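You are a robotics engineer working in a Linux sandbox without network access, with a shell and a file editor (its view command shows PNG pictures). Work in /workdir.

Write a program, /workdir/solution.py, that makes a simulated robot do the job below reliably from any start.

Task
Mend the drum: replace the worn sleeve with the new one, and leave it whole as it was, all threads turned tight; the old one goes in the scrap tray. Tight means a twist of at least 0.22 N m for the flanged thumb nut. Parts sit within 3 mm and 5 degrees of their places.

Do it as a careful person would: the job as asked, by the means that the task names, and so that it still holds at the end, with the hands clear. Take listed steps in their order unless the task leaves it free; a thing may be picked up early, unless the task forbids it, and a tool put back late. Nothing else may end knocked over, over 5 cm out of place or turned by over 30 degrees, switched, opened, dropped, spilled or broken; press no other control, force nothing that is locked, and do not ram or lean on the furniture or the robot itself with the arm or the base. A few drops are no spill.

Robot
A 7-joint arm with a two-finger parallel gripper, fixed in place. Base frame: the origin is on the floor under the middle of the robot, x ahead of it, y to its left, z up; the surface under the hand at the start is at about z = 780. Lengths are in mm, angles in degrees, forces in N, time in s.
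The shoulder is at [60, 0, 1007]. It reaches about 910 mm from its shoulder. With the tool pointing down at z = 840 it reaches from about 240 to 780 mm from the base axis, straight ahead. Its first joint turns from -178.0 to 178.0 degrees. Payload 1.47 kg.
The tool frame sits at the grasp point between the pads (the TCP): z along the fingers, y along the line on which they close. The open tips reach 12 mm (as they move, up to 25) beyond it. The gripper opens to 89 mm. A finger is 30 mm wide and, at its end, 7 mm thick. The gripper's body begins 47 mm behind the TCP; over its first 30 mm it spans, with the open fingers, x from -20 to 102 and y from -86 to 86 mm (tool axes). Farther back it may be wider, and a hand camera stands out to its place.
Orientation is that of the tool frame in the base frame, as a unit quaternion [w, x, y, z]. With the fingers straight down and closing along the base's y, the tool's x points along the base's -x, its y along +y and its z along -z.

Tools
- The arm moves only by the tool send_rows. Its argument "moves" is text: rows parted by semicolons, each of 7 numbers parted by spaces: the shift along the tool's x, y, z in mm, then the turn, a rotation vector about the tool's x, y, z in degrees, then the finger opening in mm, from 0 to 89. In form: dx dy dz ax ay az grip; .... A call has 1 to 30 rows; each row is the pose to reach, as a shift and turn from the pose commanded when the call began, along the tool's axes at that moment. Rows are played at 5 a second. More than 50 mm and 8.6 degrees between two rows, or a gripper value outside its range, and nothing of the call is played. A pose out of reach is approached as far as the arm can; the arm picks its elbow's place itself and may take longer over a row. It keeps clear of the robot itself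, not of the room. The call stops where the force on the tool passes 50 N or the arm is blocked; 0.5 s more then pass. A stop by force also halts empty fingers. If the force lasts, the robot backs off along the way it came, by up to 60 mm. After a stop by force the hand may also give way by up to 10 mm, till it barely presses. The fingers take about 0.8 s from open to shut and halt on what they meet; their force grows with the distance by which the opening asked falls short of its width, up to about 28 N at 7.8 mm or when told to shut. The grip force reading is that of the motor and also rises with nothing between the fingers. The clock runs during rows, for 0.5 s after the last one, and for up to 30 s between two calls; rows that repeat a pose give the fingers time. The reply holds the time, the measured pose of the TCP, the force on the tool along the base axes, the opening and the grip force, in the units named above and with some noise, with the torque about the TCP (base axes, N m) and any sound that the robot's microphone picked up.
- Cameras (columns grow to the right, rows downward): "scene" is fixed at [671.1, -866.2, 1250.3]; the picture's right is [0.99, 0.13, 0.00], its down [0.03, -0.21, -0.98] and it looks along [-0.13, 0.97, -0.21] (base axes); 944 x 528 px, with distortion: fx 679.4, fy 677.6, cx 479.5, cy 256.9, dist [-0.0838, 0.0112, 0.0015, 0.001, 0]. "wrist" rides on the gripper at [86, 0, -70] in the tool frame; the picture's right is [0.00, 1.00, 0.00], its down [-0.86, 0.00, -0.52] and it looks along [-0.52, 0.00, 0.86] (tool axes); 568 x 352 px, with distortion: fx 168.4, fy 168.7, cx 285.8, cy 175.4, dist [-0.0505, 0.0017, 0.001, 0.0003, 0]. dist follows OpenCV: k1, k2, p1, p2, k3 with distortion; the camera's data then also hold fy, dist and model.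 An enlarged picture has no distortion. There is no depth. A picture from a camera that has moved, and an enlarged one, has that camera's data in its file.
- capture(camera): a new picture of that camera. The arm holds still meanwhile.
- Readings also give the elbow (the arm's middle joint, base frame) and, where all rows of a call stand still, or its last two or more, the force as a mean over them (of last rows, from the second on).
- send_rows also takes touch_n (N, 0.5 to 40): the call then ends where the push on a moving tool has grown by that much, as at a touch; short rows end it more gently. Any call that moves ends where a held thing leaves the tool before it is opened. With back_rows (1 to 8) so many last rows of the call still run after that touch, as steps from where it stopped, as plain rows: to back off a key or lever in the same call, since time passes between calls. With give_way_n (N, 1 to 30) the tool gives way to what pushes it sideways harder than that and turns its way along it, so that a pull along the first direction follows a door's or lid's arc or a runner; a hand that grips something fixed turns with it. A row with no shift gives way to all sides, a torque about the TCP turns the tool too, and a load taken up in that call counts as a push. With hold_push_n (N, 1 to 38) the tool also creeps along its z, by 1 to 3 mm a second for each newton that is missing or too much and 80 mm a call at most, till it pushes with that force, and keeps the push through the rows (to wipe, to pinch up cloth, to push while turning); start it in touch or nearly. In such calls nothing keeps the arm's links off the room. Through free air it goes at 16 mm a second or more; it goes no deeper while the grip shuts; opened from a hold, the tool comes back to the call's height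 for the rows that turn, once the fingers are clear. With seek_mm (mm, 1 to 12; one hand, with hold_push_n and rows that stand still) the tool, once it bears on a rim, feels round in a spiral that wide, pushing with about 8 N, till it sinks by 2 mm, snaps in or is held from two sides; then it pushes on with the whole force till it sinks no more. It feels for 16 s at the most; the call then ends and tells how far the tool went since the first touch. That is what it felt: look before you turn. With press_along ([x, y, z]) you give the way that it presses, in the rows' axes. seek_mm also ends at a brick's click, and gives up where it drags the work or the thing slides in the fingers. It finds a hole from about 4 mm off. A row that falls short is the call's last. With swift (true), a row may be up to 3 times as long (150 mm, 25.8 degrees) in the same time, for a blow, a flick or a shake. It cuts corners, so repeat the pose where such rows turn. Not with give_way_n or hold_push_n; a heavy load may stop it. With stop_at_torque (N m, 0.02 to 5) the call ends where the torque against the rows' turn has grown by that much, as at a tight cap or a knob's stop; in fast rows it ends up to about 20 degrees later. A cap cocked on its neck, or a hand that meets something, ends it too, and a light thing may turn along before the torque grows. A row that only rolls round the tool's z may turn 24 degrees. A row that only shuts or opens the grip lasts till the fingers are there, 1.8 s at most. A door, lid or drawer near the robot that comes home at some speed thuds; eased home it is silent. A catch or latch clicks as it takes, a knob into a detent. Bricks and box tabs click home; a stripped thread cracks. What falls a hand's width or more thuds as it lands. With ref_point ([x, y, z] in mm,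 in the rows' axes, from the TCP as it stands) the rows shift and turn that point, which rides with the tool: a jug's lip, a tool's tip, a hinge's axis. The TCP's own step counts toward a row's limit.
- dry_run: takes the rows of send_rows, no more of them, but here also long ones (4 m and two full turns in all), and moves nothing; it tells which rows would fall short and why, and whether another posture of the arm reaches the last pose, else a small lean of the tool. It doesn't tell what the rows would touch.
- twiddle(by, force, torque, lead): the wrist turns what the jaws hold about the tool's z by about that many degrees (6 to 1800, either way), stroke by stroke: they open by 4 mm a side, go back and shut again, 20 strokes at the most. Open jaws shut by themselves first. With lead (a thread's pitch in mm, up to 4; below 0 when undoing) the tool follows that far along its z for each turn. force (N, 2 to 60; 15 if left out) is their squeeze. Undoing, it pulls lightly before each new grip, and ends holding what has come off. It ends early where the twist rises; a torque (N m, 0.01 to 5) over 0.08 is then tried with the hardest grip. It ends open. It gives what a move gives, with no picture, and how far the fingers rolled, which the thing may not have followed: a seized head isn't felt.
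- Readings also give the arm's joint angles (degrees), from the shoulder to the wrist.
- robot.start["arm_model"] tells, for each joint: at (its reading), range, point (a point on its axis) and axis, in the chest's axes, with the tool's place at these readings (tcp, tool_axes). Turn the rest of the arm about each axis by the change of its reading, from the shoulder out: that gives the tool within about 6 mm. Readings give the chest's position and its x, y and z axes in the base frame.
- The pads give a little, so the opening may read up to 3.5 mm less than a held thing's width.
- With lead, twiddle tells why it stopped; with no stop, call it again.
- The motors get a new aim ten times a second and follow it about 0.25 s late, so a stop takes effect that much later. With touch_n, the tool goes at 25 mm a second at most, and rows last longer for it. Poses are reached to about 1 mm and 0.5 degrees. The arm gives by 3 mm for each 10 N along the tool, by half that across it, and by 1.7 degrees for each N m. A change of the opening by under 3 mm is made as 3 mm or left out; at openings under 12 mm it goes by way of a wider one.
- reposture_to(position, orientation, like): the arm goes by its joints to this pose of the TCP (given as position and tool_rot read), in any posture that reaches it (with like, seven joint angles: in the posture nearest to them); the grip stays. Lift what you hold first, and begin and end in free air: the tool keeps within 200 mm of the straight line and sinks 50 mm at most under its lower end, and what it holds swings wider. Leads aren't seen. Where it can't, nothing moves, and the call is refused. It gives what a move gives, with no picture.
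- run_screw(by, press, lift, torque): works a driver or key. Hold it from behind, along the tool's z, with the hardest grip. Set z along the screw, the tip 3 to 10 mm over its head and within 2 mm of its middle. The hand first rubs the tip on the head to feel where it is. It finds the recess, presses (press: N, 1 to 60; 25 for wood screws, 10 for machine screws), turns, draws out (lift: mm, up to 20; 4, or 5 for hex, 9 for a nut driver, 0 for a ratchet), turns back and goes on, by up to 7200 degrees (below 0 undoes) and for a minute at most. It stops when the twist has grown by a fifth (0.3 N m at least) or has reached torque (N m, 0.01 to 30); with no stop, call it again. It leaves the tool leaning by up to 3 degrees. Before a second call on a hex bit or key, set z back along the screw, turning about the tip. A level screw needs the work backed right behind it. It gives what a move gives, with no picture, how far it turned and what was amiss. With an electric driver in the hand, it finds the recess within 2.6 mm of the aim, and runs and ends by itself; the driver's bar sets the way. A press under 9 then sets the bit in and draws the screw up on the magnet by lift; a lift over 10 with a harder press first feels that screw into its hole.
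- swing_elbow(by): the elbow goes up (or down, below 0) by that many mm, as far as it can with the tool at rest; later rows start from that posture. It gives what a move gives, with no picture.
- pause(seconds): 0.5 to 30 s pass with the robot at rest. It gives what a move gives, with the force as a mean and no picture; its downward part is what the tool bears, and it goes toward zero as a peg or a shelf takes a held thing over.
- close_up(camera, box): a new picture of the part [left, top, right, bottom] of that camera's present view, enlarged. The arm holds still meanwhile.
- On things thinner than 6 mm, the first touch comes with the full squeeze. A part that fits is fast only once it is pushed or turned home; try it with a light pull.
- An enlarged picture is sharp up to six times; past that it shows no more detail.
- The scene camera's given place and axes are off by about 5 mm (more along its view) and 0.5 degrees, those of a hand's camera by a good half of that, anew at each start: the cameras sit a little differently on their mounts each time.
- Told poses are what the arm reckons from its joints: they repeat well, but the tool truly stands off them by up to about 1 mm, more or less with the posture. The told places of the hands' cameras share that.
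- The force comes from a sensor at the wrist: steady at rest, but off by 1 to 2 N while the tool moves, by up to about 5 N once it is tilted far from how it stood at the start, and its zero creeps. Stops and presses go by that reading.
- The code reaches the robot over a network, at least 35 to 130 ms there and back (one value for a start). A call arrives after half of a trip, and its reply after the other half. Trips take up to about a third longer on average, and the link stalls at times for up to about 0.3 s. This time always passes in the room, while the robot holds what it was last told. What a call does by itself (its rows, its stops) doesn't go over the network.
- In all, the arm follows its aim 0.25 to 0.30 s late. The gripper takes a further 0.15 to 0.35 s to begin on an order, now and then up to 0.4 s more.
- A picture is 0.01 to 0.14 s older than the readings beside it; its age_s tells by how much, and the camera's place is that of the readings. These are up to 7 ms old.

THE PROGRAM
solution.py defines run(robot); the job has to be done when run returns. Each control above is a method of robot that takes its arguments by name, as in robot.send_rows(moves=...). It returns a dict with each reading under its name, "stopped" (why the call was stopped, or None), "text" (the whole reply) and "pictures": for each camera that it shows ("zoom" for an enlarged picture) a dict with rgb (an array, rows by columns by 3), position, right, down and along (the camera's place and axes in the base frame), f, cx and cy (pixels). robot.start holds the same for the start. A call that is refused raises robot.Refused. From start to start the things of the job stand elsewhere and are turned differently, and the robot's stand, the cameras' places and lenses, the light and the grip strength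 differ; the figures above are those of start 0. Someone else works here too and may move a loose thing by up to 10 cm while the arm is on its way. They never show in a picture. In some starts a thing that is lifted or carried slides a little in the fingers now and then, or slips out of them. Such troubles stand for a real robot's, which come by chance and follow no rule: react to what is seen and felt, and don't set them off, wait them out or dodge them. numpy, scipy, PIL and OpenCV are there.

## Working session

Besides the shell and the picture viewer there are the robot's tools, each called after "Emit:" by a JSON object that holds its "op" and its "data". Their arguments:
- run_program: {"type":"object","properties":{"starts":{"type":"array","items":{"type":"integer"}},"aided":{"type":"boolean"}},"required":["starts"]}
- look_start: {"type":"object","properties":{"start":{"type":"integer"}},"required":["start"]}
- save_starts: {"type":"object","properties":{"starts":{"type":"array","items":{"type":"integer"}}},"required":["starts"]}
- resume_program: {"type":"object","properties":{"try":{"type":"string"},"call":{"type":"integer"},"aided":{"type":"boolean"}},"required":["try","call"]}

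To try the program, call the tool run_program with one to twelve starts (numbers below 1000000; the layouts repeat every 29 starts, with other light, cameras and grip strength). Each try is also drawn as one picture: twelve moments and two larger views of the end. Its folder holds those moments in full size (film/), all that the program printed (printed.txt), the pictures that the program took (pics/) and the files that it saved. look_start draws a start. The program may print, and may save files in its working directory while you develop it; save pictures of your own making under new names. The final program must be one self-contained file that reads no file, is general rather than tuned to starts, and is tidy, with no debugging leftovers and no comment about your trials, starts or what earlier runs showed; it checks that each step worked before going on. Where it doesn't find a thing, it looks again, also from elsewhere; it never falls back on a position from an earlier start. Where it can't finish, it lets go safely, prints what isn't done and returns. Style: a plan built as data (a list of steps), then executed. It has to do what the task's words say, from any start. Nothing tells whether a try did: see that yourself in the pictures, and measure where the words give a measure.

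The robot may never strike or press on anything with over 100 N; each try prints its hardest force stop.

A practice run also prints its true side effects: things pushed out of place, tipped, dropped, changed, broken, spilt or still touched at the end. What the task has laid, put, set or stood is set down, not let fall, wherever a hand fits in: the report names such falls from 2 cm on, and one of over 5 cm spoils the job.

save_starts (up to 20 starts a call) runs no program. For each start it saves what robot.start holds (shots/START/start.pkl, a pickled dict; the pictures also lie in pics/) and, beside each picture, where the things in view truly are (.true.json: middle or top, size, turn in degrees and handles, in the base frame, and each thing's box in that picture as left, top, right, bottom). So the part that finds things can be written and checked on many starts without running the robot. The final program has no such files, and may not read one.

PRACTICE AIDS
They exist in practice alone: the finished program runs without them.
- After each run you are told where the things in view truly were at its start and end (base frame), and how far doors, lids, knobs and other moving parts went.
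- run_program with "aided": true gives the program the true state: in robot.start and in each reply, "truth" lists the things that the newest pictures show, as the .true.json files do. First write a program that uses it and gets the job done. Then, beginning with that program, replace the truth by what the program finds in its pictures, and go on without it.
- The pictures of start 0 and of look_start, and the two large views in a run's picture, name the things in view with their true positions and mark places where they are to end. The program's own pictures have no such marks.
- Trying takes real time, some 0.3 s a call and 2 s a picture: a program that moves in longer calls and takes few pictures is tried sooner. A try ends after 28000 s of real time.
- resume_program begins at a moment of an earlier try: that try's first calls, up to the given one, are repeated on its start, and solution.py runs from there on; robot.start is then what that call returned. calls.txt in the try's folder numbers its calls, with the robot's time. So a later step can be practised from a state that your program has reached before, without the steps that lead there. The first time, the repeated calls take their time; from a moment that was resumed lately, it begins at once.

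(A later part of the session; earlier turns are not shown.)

View /workdir/v/a.jpg

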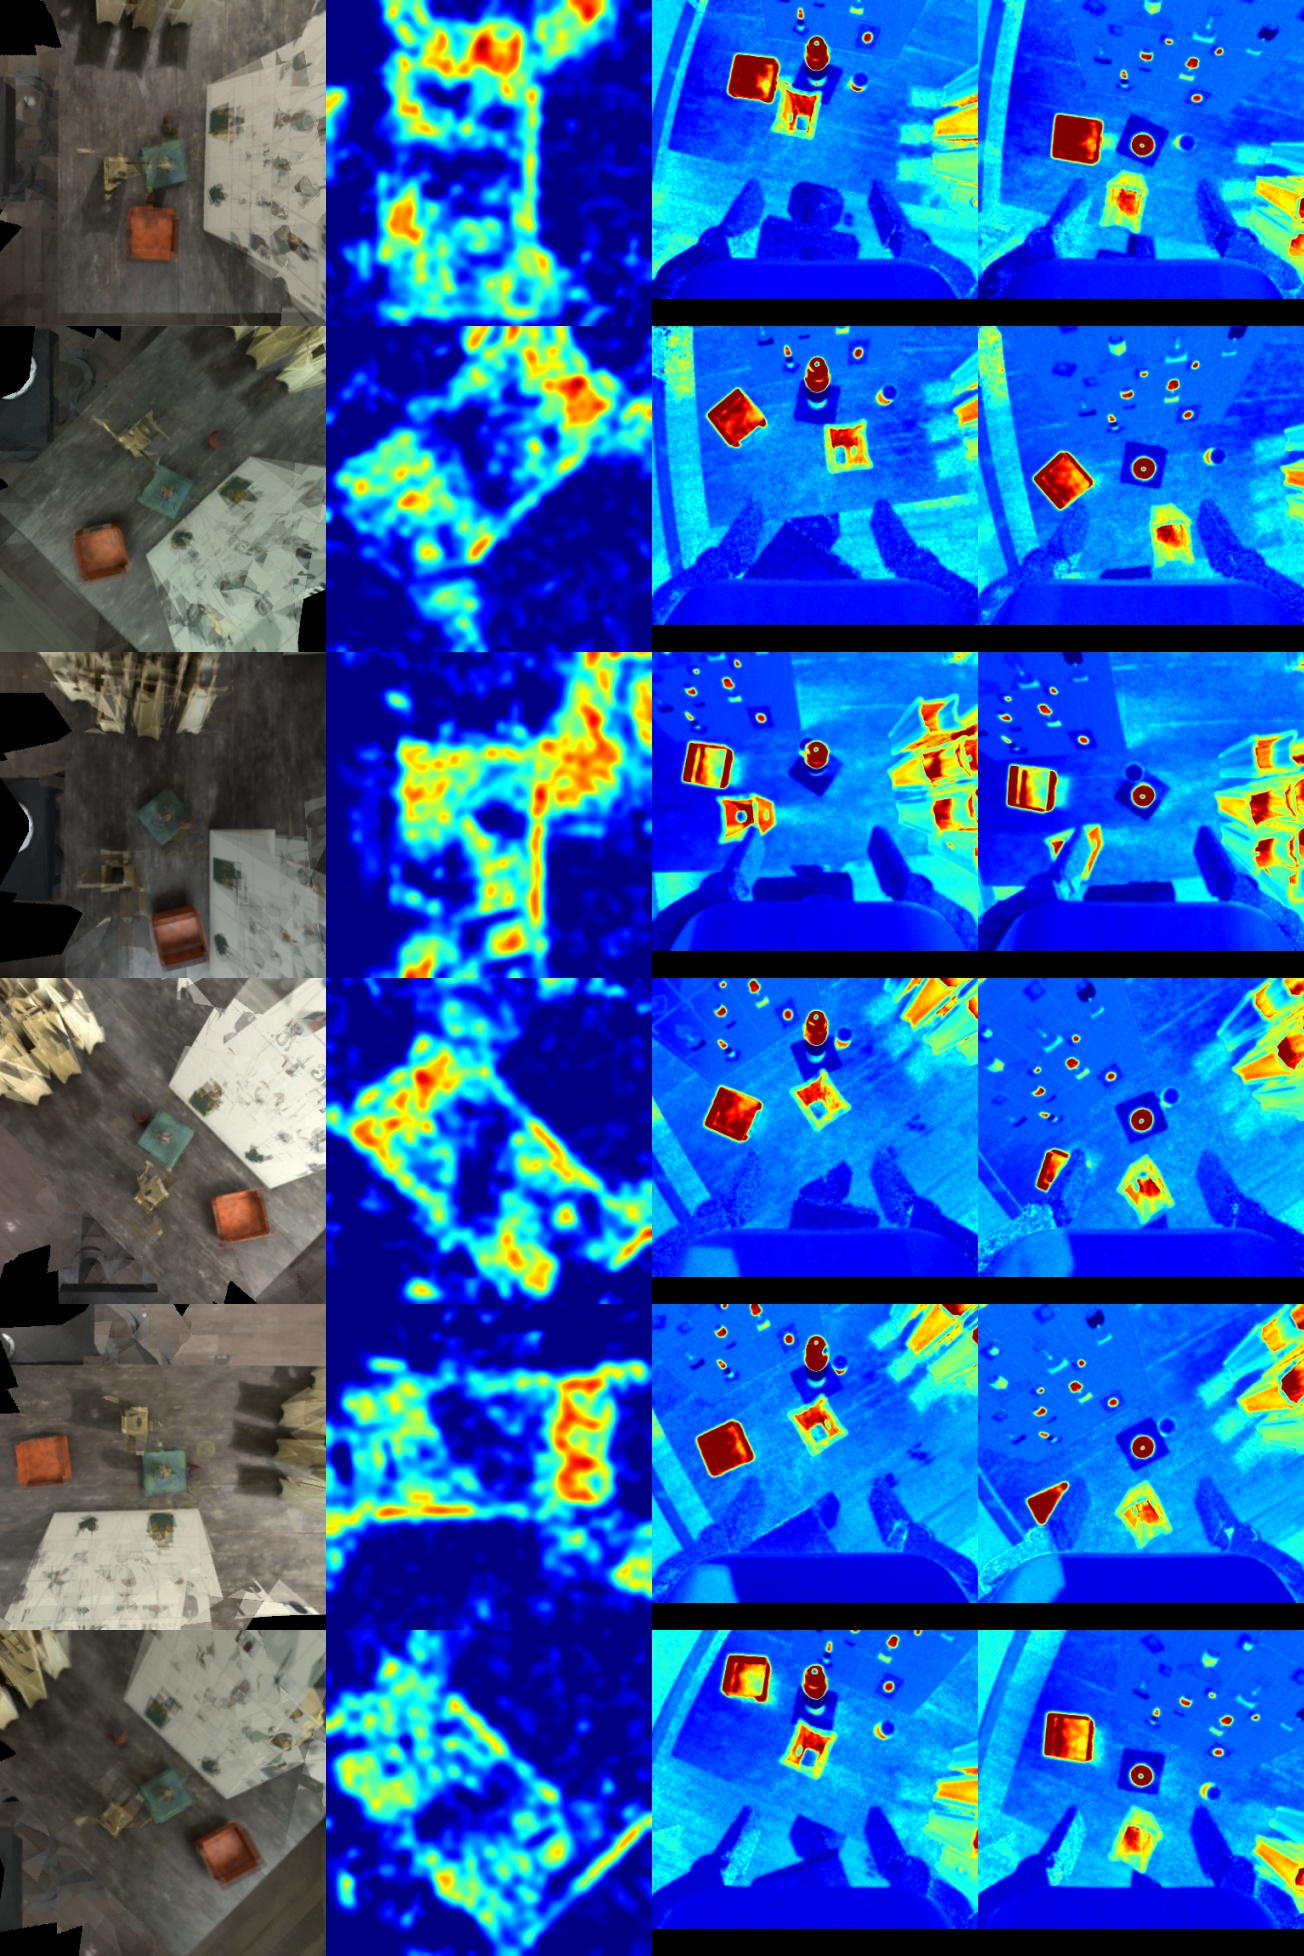

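```bash
cd /workdir; ls; cat base.py; cat kin.py; cat t5.py; cat mont.py
```

```text
base.py
hv.py
k1.py
k2.py
k3.py
kin.py
mont.py
pics
runs
shots
solution.py
start0
summ.py
t1.py
t2.py
t3.py
t4.py
t5.py
t6.py
v
import numpy as np, cv2, pickle
from scipy.spatial.transform import Rotation as Rot

def quat_to_mat(q):
    return Rot.from_quat([q[1], q[2], q[3], q[0]]).as_matrix()

def down(yaw, tilt=0.0):
    """Tool down; the camera looks along heading yaw (tool x points opposite)."""
    return Rot.from_euler('z', yaw, degrees=True).as_matrix() @ Rot.from_euler('y', -tilt, degrees=True).as_matrix() @ np.diag([-1.0, 1.0, -1.0])

class Arm:
    def __init__(s, robot):
        s.r = robot
        s.last = robot.start
        s.p = np.array(robot.start['position'], float)
        s.R = quat_to_mat(robot.start['tool_rot'])
        s.g = 89.0
    def sync(s):
        s.p = np.array(s.last['position'], float); s.R = quat_to_mat(s.last['tool_rot'])
    def rows(s, path, step=40.0, turn=8.0):
        out = []
        p0, R0 = s.p, s.R
        for p1, R1, g in path:
            rv = Rot.from_matrix(R0.T @ R1).as_rotvec()
            n = int(max(1, np.ceil(np.linalg.norm(p1 - p0) / step), np.ceil(np.degrees(np.linalg.norm(rv)) / turn)))
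            for k in range(1, n + 1):
                out.append((p0 + (p1 - p0) * k / n, R0 @ Rot.from_rotvec(rv * k / n).as_matrix(), g))
            p0, R0 = p1, R1
        return out
    def play(s, poses, **kw):
        while poses:
            chunk, poses = poses[:20], poses[20:]
            txt = '; '.join(' '.join('%.3f' % v for v in [*(s.R.T @ (p - s.p)), *np.degrees(Rot.from_matrix(s.R.T @ R).as_rotvec()), g]) for p, R, g in chunk)
            s.last = s.r.send_rows(moves=txt, **kw)
            s.p, s.R, s.g = chunk[-1]
            if s.last['stopped']:
                s.sync()
                break
        return s.last
    def go(s, p=None, R=None, g=None, step=40.0, hold=0, **kw):
        p = s.p if p is None else np.array(p, float)
        R = s.R if R is None else R
        g = s.g if g is None else g
        r = s.play(s.rows([(p, R, g)], step) + [(p, R, g)] * hold, **kw)
        return r
    def show(s, tag, full=False):
        r = s.last
        print(tag, 't', r['clock'], 'cmd', np.round(s.p, 1), 'pos', r['position'], 'F', r['ft_force'], 'T', r['wrist_torque'], 'w', r['gripper_width'], r['finger_force'], 'stop', r['stopped'], 'j', r.get('joint angles'), list(r.get('pictures', {})))
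        if full: print(r['text'])

def project(pic, P):
    d = np.asarray(P, float) - pic['position']
    z = d @ pic['along']
    x, y = d @ pic['right'] / z, d @ pic['down'] / z
    if 'dist' in pic:
        k1, k2, p1, p2, k3 = pic['dist']
        r2 = x * x + y * y
        k = 1 + k1 * r2 + k2 * r2 ** 2 + k3 * r2 ** 3
        x, y = x * k + 2 * p1 * x * y + p2 * (r2 + 2 * x * x), y * k + p1 * (r2 + 2 * y * y) + 2 * p2 * x * y
    return np.stack([pic['cx'] + pic['f'] * x, pic['cy'] + pic.get('fy', pic['f']) * y], -1)

def zoom_scene(robot, P, half):
    pic = SCENE[0]
    u, v = project(pic, P)
    h = half * pic['f'] / ((np.array(P) - pic['position']) @ pic['along'])
    return robot.close_up(camera='scene', box=[int(max(0, u - h)), int(max(0, v - h)), int(min(943, u + h)), int(min(527, v + h))])
SCENE = []

def quat(R):
    x = Rot.from_matrix(R).as_quat(); return [float(x[3]), float(x[0]), float(x[1]), float(x[2])]

def lean(heading, tilt):
    """Tool x (the camera side) points along heading; the hand leans that way by tilt."""
    return Rot.from_euler('ZY', [heading, tilt], degrees=True).as_matrix() @ np.diag([1.0, -1.0, -1.0])

def thing(r, name):
    return [t for t in r['truth'] if t['name'] == name]
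def tell(r, *names):
    for n in names:
        for t in thing(r, n):
            print('     ', n, t['centre'], t['yaw'], t['tilt'])
class Kinematics:
    def __init__(self, start):
        model = start['arm_model']
        chest = np.array(start['chest position'])
        self.at = np.array(model['at'])
        self.low, self.high = np.array(model['range']).T
        self.points = np.array(model['point']) + chest
        self.axes = np.array(model['axis'])
        self.axes /= np.linalg.norm(self.axes, axis=1, keepdims=True)
        self.tcp = np.array(model['tcp']) + chest
        self.tool = Rot.from_matrix(np.array(model['tool_axes']).T).as_matrix()

    def forward(self, q):
        """Joint points, joint axes, TCP and tool rotation for a batch of joint angles."""
        turn = np.tile(np.eye(3), (len(q), 1, 1))
        place, before = np.tile(self.points[0], (len(q), 1)), self.points[0]
        points, axes = [], []
        for k in range(7):
            place = place + turn @ (self.points[k] - before)
            before = self.points[k]
            points.append(place)
            axes.append(turn @ self.axes[k])
            turn = turn @ Rot.from_rotvec(np.radians(q[:, k] - self.at[k])[:, None] * self.axes[k]).as_matrix()
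        return np.stack(points, 1), np.stack(axes, 1), place + turn @ (self.tcp - before), turn @ self.tool

    def solve(self, p, R, q=None, rounds=30):
        p, R = np.atleast_2d(p), np.reshape(R, (-1, 3, 3))
        if q is None:
            wrist = p - 247 * R[:, :, 2] - self.points[0]
            q = np.tile([0.0, 20, 0, 80, 0, 70, 0], (len(p), 1))
            q[:, 0] = np.degrees(np.arctan2(wrist[:, 1], wrist[:, 0]))
            q[:, 6] = (q[:, 0] - np.degrees(np.arctan2(R[:, 1, 0], R[:, 0, 0])) + 180) % 360 - 180
        free = [0, 1, 3, 4, 5, 6]
        for _ in range(rounds):
            points, axes, tcp, tool = self.forward(q)
            error = np.hstack([(p - tcp) / 300, Rot.from_matrix(R @ tool.transpose(0, 2, 1)).as_rotvec()])
            J = np.concatenate([np.cross(axes, tcp[:, None] - points) / 300, axes], 2)[:, free]
            step = np.linalg.solve(J @ J.transpose(0, 2, 1) + 1e-3 * np.eye(6), J @ error[..., None])[..., 0]
            q[:, free] += np.degrees(step / np.maximum(1, np.abs(step).max(1, keepdims=True) / 0.4))
        q[:, 6] = (q[:, 6] + 180) % 360 - 180
        return q, np.linalg.norm(error, axis=1) < 2e-3
import sys, time
def run(robot):
    log = open('log.txt', 'w'); so = sys.stdout; sys.stdout = log
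    shots = []
    try:
        work(robot, shots)
    finally:
        sys.stdout = so; log.close()
        pickle.dump(shots, open('shots.pkl', 'wb'))

def work(robot, shots):
    np.set_printoptions(suppress=True)
    a = Arm(robot)
    K = Kinematics(robot.start)
    SCENE.append(robot.start['pictures']['scene'])
    c = np.array([596, 297, 0.])
    Z = np.array([0, 0, 1.])
    def snap(tag, P, half, scene=False):
        cam = a.p + a.R @ [86, 0, -70]
        pic = dict(robot.start['pictures']['wrist'], position=cam, right=a.R[:, 1], down=a.R @ [-.855, 0, -.5186], along=a.R @ [-.5186, 0, .855])
        u, v = project(pic, P); h = half * 168 / ((P - cam) @ pic['along'])
        r = robot.close_up(camera='wrist', box=[int(max(0, u - h)), int(max(0, v - h)), int(min(567, u + h)), int(min(351, v + h))])
        shots.append(dict(tag=tag, pic=r['pictures']['zoom'], truth=r['truth'], pos=a.last['position'], rot=a.last['tool_rot']))
        if scene: zoom_scene(robot, P, 70)
        return r
    def find(name, near):
        return min(thing(a.last, name), key=lambda t: np.linalg.norm(np.array(t['centre']) - near))
    R = lean(29, 0)
    p = c + 1100 * Z
    for like in ([a.last['joint angles'][0], -20, a.last['joint angles'][2], 90, 0, 90, 0],):
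        h0 = np.degrees(np.arctan2(a.p[1], a.p[0] - 60))
        a.last = robot.reposture_to(position=list(a.p), orientation=quat(lean(h0, 0))); a.sync()
    a.last = robot.reposture_to(position=list(p), orientation=quat(R), like=list(K.solve(p, R)[0][0])); a.sync(); a.show('rep')
    robot.capture(camera='wrist')
    def roll(h0, h1, z0, z1, g, step=23.5, **kw):
        n = int(np.ceil(abs(h1 - h0) / step))
        a.play([(c + (z0 + (z1 - z0) * k / n) * Z, lean(h0 + (h1 - h0) * k / n, 0), g) for k in range(1, n + 1)], **kw)
    def roll(by, rise, g, step=23.5, **kw):
        n = int(np.ceil(abs(by) / step))
        a.last = robot.send_rows(moves='; '.join('0 0 %.3f 0 0 %.2f %.1f' % (-rise * k / n, -by * k / n, g) for k in range(1, n + 1)), **kw)
        a.p = a.p + rise * Z; a.R = Rot.from_euler('z', by, degrees=True).as_matrix() @ a.R; a.g = g
        if a.last['stopped']: a.sync()
    a.go(c + 990 * Z, R, 60, hold=2); a.show('above'); snap('cal', c + 950 * Z, 35)
    roll(135, 0, 60); a.show('cal'); snap('cal', c + 950 * Z, 35)
    roll(-270, 0, 60); a.show('cal'); snap('cal', c + 950 * Z, 35)
    a.go(c + 961 * Z, g=46, step=10); a.show('at'); snap('cal', c + 950 * Z, 35)
    for k in range(16):
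        a.go(g=24); a.show('grip')
        roll(270, 0.75, 24); a.show('undo'); tell(a.last, 'flanged thumb nut', 'arbor block')
        if k >= 9:
            p0, R0 = a.p.copy(), a.R.copy()
            a.go(p0 + 4 * Z, step=1, touch_n=4); a.show('pull')
            if not a.last['stopped'] and a.last['ft_force'][2] > -3: break
            a.go(p0, R0)
        a.go(g=46)
        roll(-270, 0, 46); a.show('back')
    znut = a.p[2]
    a.go(a.p + 30 * Z, step=5, touch_n=8); a.show('lifted'); tell(a.last, 'flanged thumb nut')
    snap('nut held', a.p - 15 * Z, 35, True)
    def uv(u, v): return np.array([(u + v) * .7071, (u - v) * .7071, 0])
    s = uv(470, 130); Rn = lean(135, 0)
    a.go(s + 1020 * Z, Rn); a.go(s + 820 * Z); a.show('over spot')
    a.go(s + 806 * Z, step=1.5, touch_n=3); a.show('down'); a.go(g=60); tell(a.last, 'flanged thumb nut')
    a.go(s + 1020 * Z, Rn)
    G = np.array([0, 0, 10.])
    Rd = lean(160, 40)
    def at(xy, z, R): return np.array([xy[0], xy[1], z]) - R @ G
    parts = [('yellow sleeve', 898, 28, 50, uv(440, 30)), ('spacer ring', 886, 22, 40, uv(440, -60)), ('blue sleeve', 854, 28, 50, uv(350, 100)), ('spacer ring', 842, 22, 40, uv(350, 10)), ('worn sleeve', 810, 28, 50, None)]
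    for name, z, up, dia, s in parts:
        a.go(at(c, 1000, Rd), Rd, 66, hold=2); a.show('over ' + name); snap('tip', c + 945 * Z, 30)
        a.go(at(c, z + up, Rd), step=15, hold=1); a.show('at'); snap('at ' + name, c + (z + 16) * Z, 35)
        a.go(g=dia - 12); a.show('grip'); snap('grip ' + name, c + (z + 16) * Z, 35, True)
        a.go(at(c, 965 + up, Rd), step=5, touch_n=8); a.show('lifted'); tell(a.last, name, 'arbor block')
        snap('held ' + name, c + 970 * Z, 40)
        a.go(at(c, 1000, Rd), Rd)
        zs = 780
        if s is None: s, zs = np.array(thing(a.last, 'scrap')[0]['top']), 784
        a.go(at(s, 1000, Rd), Rd); a.go(at(s, zs + up + 8, Rd)); a.show('over spot')
        a.go(at(s, zs + up - 5, Rd), step=1.5, touch_n=3); a.show('down'); a.go(g=66); a.show('open'); tell(a.last, name)
        snap('parked ' + name, np.array([s[0], s[1], zs + 12]), 35)
        a.go(at(s, 1000, Rd), Rd)
    robot.capture(camera='scene')
    parts[-1] = ('new sleeve', 810, 28, 50, np.array([718, 167, 0]))
    for name, z, up, dia, s in parts[::-1]:
        R = lean(255, 40) if name == 'new sleeve' else Rd
        if name == 'new sleeve':
            a.go(at(c, 1060, Rd), Rd)
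            a.go(at(c, 1060, lean(90, 0)), lean(90, 0)); a.go(at(c, 1060, lean(-40, 0)), lean(-40, 0))
        a.go(at(s, 1000, R), R, 66); r = robot.capture(camera='wrist'); shots.append(dict(tag='wide', pic=r['pictures']['wrist'], truth=r['truth'], pos=a.last['position'], rot=a.last['tool_rot']))
        a.go(at(s, 870, R), R, 66, hold=1)
        s = np.array(find(name, [s[0], s[1], 790])['centre']); snap('before ' + name, s, 40)
        a.go(at(s, 870, R)); a.go(at(s, 780 + up, R), step=15, hold=1); a.show('at ' + name)
        a.go(g=dia - 12); a.show('grip')
        a.go(at(s, 1000, R))
        if name == 'new sleeve':
            a.go(at(c, 1060, lean(-40, 0)), lean(-40, 0)); a.go(at(c, 1060, lean(90, 0)), lean(90, 0)); a.go(at(c, 1060, Rd), Rd)
        a.go(at(c, 965 + up, Rd), Rd, hold=2); a.show('over arbor'); r = snap('thread ' + name, c + 970 * Z, 40)
        t = min(thing(r, name), key=lambda t: -t['centre'][2]); print(t)
        off = c - t['centre']; off[2] = 0
        a.go(at(c + off, 960 + up, Rd)); 
        a.go(at(c + off, 920 + up, Rd), step=3, touch_n=5); a.show('threaded')
        a.go(at(c + off, z + up + 5, Rd), Rd, step=5, touch_n=6); a.show('slid')
        a.go(at(c + off, z + up - 4, Rd), Rd, step=1.5, touch_n=3); a.show('seated')
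        a.go(g=66); tell(a.last, name, 'arbor block')
        a.go(at(c, 1000, Rd), Rd, step=25)
    s = uv(470, 130)
    a.go(s + 1020 * Z, Rn, 60); a.go(s + 860 * Z); snap('before nut', s + 790 * Z, 40)
    s = np.array(thing(a.last, 'flanged thumb nut')[0]['centre']) * [1, 1, 0]
    a.go(s + 811 * Z, step=15, hold=1); a.go(g=24); a.show('grip nut')
    a.go(s + 1020 * Z); Rt = lean(164, 0); a.go(c + 1020 * Z, Rt); a.go(c + 992 * Z, hold=2)
    r = snap('thread nut', c + 965 * Z, 40); t = thing(r, 'flanged thumb nut')[0]; print(t)
    off = c - t['centre']; off[2] = 0
    a.go(c + off + 990 * Z); a.go(c + off + 962 * Z, step=1.5, touch_n=4); a.show('nut on'); tell(a.last, 'flanged thumb nut')
    snap('nut on', c + 950 * Z, 35, True)
    for k in range(16):
        roll(-270, -0.75, 24, step=23.5 if k < 9 else 10, stop_at_torque=0.15); a.show('screw'); tell(a.last, 'flanged thumb nut', 'arbor block')
        if a.last['stopped']:
            print(a.last['text']); break
        z = a.p[2]
        a.go(g=46); roll(270, 0, 46); a.go(c + z * Z, Rt); a.go(g=24); a.show('grip')
    for k in range(8):
        roll(-4, 0, 0, step=2); a.show('tight'); tell(a.last, 'flanged thumb nut', 'arbor block')
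        if abs(a.last['wrist_torque'][2]) > 0.4: break
    a.go(g=60); a.go(a.p + 100 * Z)
    r = zoom_scene(robot, c + 880 * Z, 110)
    for t in r['truth']: print(t)
import sys,cv2,numpy as np
def mont(files,cols,out,scale=1.0,labels=None):
    ims=[cv2.imread(f) if isinstance(f,str) else f for f in files]
    ims=[cv2.resize(i,None,fx=scale,fy=scale,interpolation=cv2.INTER_AREA if scale<1 else cv2.INTER_CUBIC) for i in ims]
    h=max(i.shape[0] for i in ims);w=max(i.shape[1] for i in ims)
    rows=(len(ims)+cols-1)//cols
    M=np.zeros((rows*h,cols*w,3),np.uint8)
    for k,i in enumerate(ims):
        i=i.copy()
        if labels: cv2.putText(i,str(labels[k]),(5,18),0,0.6,(0,255,255),2)
        M[k//cols*h:k//cols*h+i.shape[0],k%cols*w:k%cols*w+i.shape[1]]=i
    cv2.imwrite(out,M)
if __name__=='__main__':
    mont(sys.argv[4:],int(sys.argv[2]),sys.argv[1],float(sys.argv[3]),[f.split('/')[-1][:-4] for f in sys.argv[4:]])
```

```bash
cd /workdir; cat t6.py; cat k3.py; cat shots/0/pics/*scene*.true.json | head -100; nproc; free -g; python3 -c "import cv2, scipy, numpy; print(cv2.__version__, scipy.__version__, numpy.__version__)"
```

```text
def run(robot):
    a = Arm(robot)
    K = Kinematics(robot.start)
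    c = np.array(thing(robot.start, 'arbor block')[0]['centre']) * [1, 1, 0]
    Z = np.array([0, 0, 1.])
    S = K.points[0]
    r = np.linalg.norm((c - S)[:2]); az = np.arctan2(c[1] - S[1], c[0] - S[0])
    out = []
    def keep(tag, x, cam):
        out.append(dict(tag=tag, reply={k: v for k, v in a.last.items() if k != 'pictures'}, pic=x['pictures'][cam], truth=x['truth']))
    def snap(tag, P, half):
        cam = a.p + a.R @ [86, 0, -70]
        pic = dict(robot.start['pictures']['wrist'], position=cam, right=a.R[:, 1], down=a.R @ [-.855, 0, -.5186], along=a.R @ [-.5186, 0, .855])
        u, v = project(pic, P); h = half * 168 / ((P - cam) @ pic['along'])
        keep(tag, robot.close_up(camera='wrist', box=[int(max(0, u - h)), int(max(0, v - h)), int(min(567, u + h)), int(min(351, v + h))]), 'zoom')
    j7 = a.last['joint angles'][6]
    n = int(abs(j7) // 23 + 1)
    a.last = robot.send_rows(moves='; '.join('0 0 0 0 0 %.1f 89' % (-j7 * k / n) for k in range(1, n + 1)))
    j = [robot.start['joint angles'][2], a.last['joint angles'][6]]
    if abs(a.last['joint angles'][2]) > 10:
        a.last = robot.swing_elbow(by=150); j.append(a.last['joint angles'][2])
    a.sync()
    far, near = r + 20, max(370, r - 220)
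    for k, (rad, side, tilt) in enumerate([(near, 0, -32), (near, -200, -32), (far, -230, -25), (far, 0, -25), (far, 230, -25), (near, 200, -32)]):
        h = az + side / rad
        R = lean(np.degrees(h), tilt)
        p = np.array([S[0] + rad * np.cos(h), S[1] + rad * np.sin(h), 1220]) - R @ [86, 0, -70]
        q, ok = K.solve(p, R)
        if k == 0:
            try:
                a.last = robot.reposture_to(position=list(p), orientation=quat(R), like=list(q[0])); a.sync()
            except robot.Refused as e:
                print('refused', e); a.go(p, R)
        else:
            a.go(p, R, step=48, hold=1)
        if a.last['stopped']: print(a.last['stopped'])
        keep('survey', robot.capture(camera='wrist'), 'wrist')
    print(j)
    az = np.degrees(az)
    a.go(c + 1100 * Z, lean(az, 0), hold=1); snap('high', c + 900 * Z, 70)
    a.go(c + 1000 * Z, lean(az, 0), hold=1); snap('cal', c + 915 * Z, 55)
    for by in (120, -240):
        n = int(np.ceil(abs(by) / 23))
        a.last = robot.send_rows(moves='; '.join('0 0 0 0 0 %.2f 89' % (-by * min(k, n) / n) for k in range(1, n + 2)))
        a.R = Rot.from_euler('z', by, degrees=True).as_matrix() @ a.R
        snap('cal', c + 915 * Z, 55)
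    a.go(c + 1010 * Z, lean(az - 135, 40), hold=1); snap('lean', c + 925 * Z, 45); keep('wide', robot.capture(camera='wrist'), 'wrist')
    s = np.array(thing(a.last, 'new sleeve')[0]['centre'])
    R = lean(np.degrees(np.arctan2(s[1], s[0] - 60)) - 145, 20)
    a.go(s * [1, 1, 0] + 1010 * Z + 60 * R[:, 0] * [1, 1, 0], R, hold=1); snap('new', s, 60); keep('wide', robot.capture(camera='wrist'), 'wrist')
    pickle.dump(dict(start=robot.start, views=out), open('survey.pkl', 'wb'))
from base import *
from mont import mont
ims=[]
for s in (1,3,7,9,5,10):
    D=pickle.load(open(f'runs/008_start{s}/survey.pkl','rb'))
    V=[v['pic'] for v in D['views'][:6]]
    c=np.array(thing(D['start'],'arbor block')[0]['centre'])
    g=np.arange(-480,480,2.5); X,Y=np.meshgrid(c[0]+g,c[1]+g)
    P=np.stack([X,Y,0*X+780],-1)
    hand=np.zeros((352,568),np.uint8)
    for sg in (1,-1):
        cv2.fillPoly(hand,[np.array([[285+sg*a,b] for a,b in [(45,195),(95,195),(135,255),(240,335),(240,352),(0,352),(0,290),(65,290),(45,225)]])],1)
    W=[];M=[]
    for p in V:
        uv=project(p,P).astype(np.float32)
        W.append(cv2.remap(p['rgb'].astype(np.float32),uv[...,0],uv[...,1],cv2.INTER_LINEAR))
        M.append(cv2.remap(1-hand,uv[...,0],uv[...,1],cv2.INTER_NEAREST)>0)
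    W=np.array(W);M=np.array(M)
    L=np.log(W+8)
    near=np.hypot(X-c[0],Y-c[1])<250
    ref=np.median((L-L.mean(-1,keepdims=True))[M&near],0); print(s,ref,np.percentile(W[M&near].mean(-1),[10,50,70]))
    H=[]
    for l,m in zip(L,M):
        l=l.mean(-1); h=cv2.GaussianBlur(l,(0,0),1.2)-cv2.GaussianBlur(l,(0,0),4)
        H.append(h/np.sqrt(cv2.GaussianBlur(h*h,(0,0),4)+1e-6)*cv2.erode(m.astype(np.uint8),np.ones((7,7))))
    H=np.array(H); n=M.sum(0)
    cc=cv2.GaussianBlur(H.sum(0)**2-(H**2).sum(0),(0,0),6)/cv2.GaussianBlur((n*(n-1)+0.5).astype(np.float32),(0,0),6)
    med=np.nan_to_num(np.nanmedian(np.where(M[...,None],W,np.nan),0))
    ims.append(med[...,::-1].astype(np.uint8)); ims.append(cv2.applyColorMap(np.clip(cc*255,0,255).astype(np.uint8),cv2.COLORMAP_JET))
    for k in (0,3):
        l=np.log(cv2.GaussianBlur(V[k]['rgb'].astype(np.float32),(0,0),0.8)+8)-ref
        y=(l[...,0]+l[...,1])/2-l[...,2]
        ims.append(cv2.applyColorMap(np.clip((y+0.2)/0.8*255,0,255).astype(np.uint8),cv2.COLORMAP_JET)[:,92:476].copy())
mont(ims,4,'v/a.jpg',0.85)
{"time_s": 0.0, "things": [{"name": "arbor block", "centre": [596.0, 297.0, 867.0], "size": [120.0, 120.0, 174.0], "yaw": -47.0, "tilt": 0, "foot_top_z": [780.0, 953.0], "box": [498, 286, 573, 396]}, {"name": "new sleeve", "centre": [718.0, 167.0, 796.0], "size": [50.0, 48.0, 32.0], "yaw": -43.0, "tilt": 0, "foot_top_z": [780.0, 812.0], "box": [580, 388, 613, 419]}, {"name": "spacer ring", "centre": [596.0, 297.0, 848.0], "size": [40.0, 38.0, 12.0], "yaw": -47.0, "tilt": 0, "foot_top_z": [842.0, 854.0], "box": [517, 343, 539, 350]}, {"name": "blue sleeve", "centre": [596.0, 297.0, 870.0], "size": [50.0, 48.0, 32.0], "yaw": -47.0, "tilt": 0, "foot_top_z": [854.0, 886.0], "box": [513, 321, 542, 345]}, {"name": "spacer ring",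 "centre": [596.0, 297.0, 892.0], "size": [40.0, 38.0, 12.0], "yaw": -47.0, "tilt": 0, "foot_top_z": [886.0, 898.0], "box": [517, 319, 539, 326]}, {"name": "yellow sleeve", "centre": [596.0, 297.0, 914.0], "size": [50.0, 48.0, 32.0], "yaw": -47.0, "tilt": 0, "foot_top_z": [898.0, 930.0], "box": [514, 298, 542, 321]}, {"name": "flanged thumb nut", "centre": [596.0, 297.0, 940.0], "size": [42.0, 40.0, 20.0], "yaw": -47.0, "tilt": 0, "foot_top_z": [930.0, 950.0], "box": [516, 287, 539, 303]}, {"name": "worn sleeve", "centre": [596.0, 297.0, 826.0], "size": [50.0, 48.0, 32.0], "yaw": -47.0, "tilt": 0, "foot_top_z": [810.0, 842.0], "box": [513, 344, 541, 368]}, {"name": "scrap", "top": [452.0, 398.0, 784.0], "size": [124.0, 124.0], "yaw": -63.0}]}2
               total        used        free      shared  buff/cache   available
Mem:               3           0           3           0           0           3
Swap:              0           0           0
4.12.0 1.16.1 2.3.5
```

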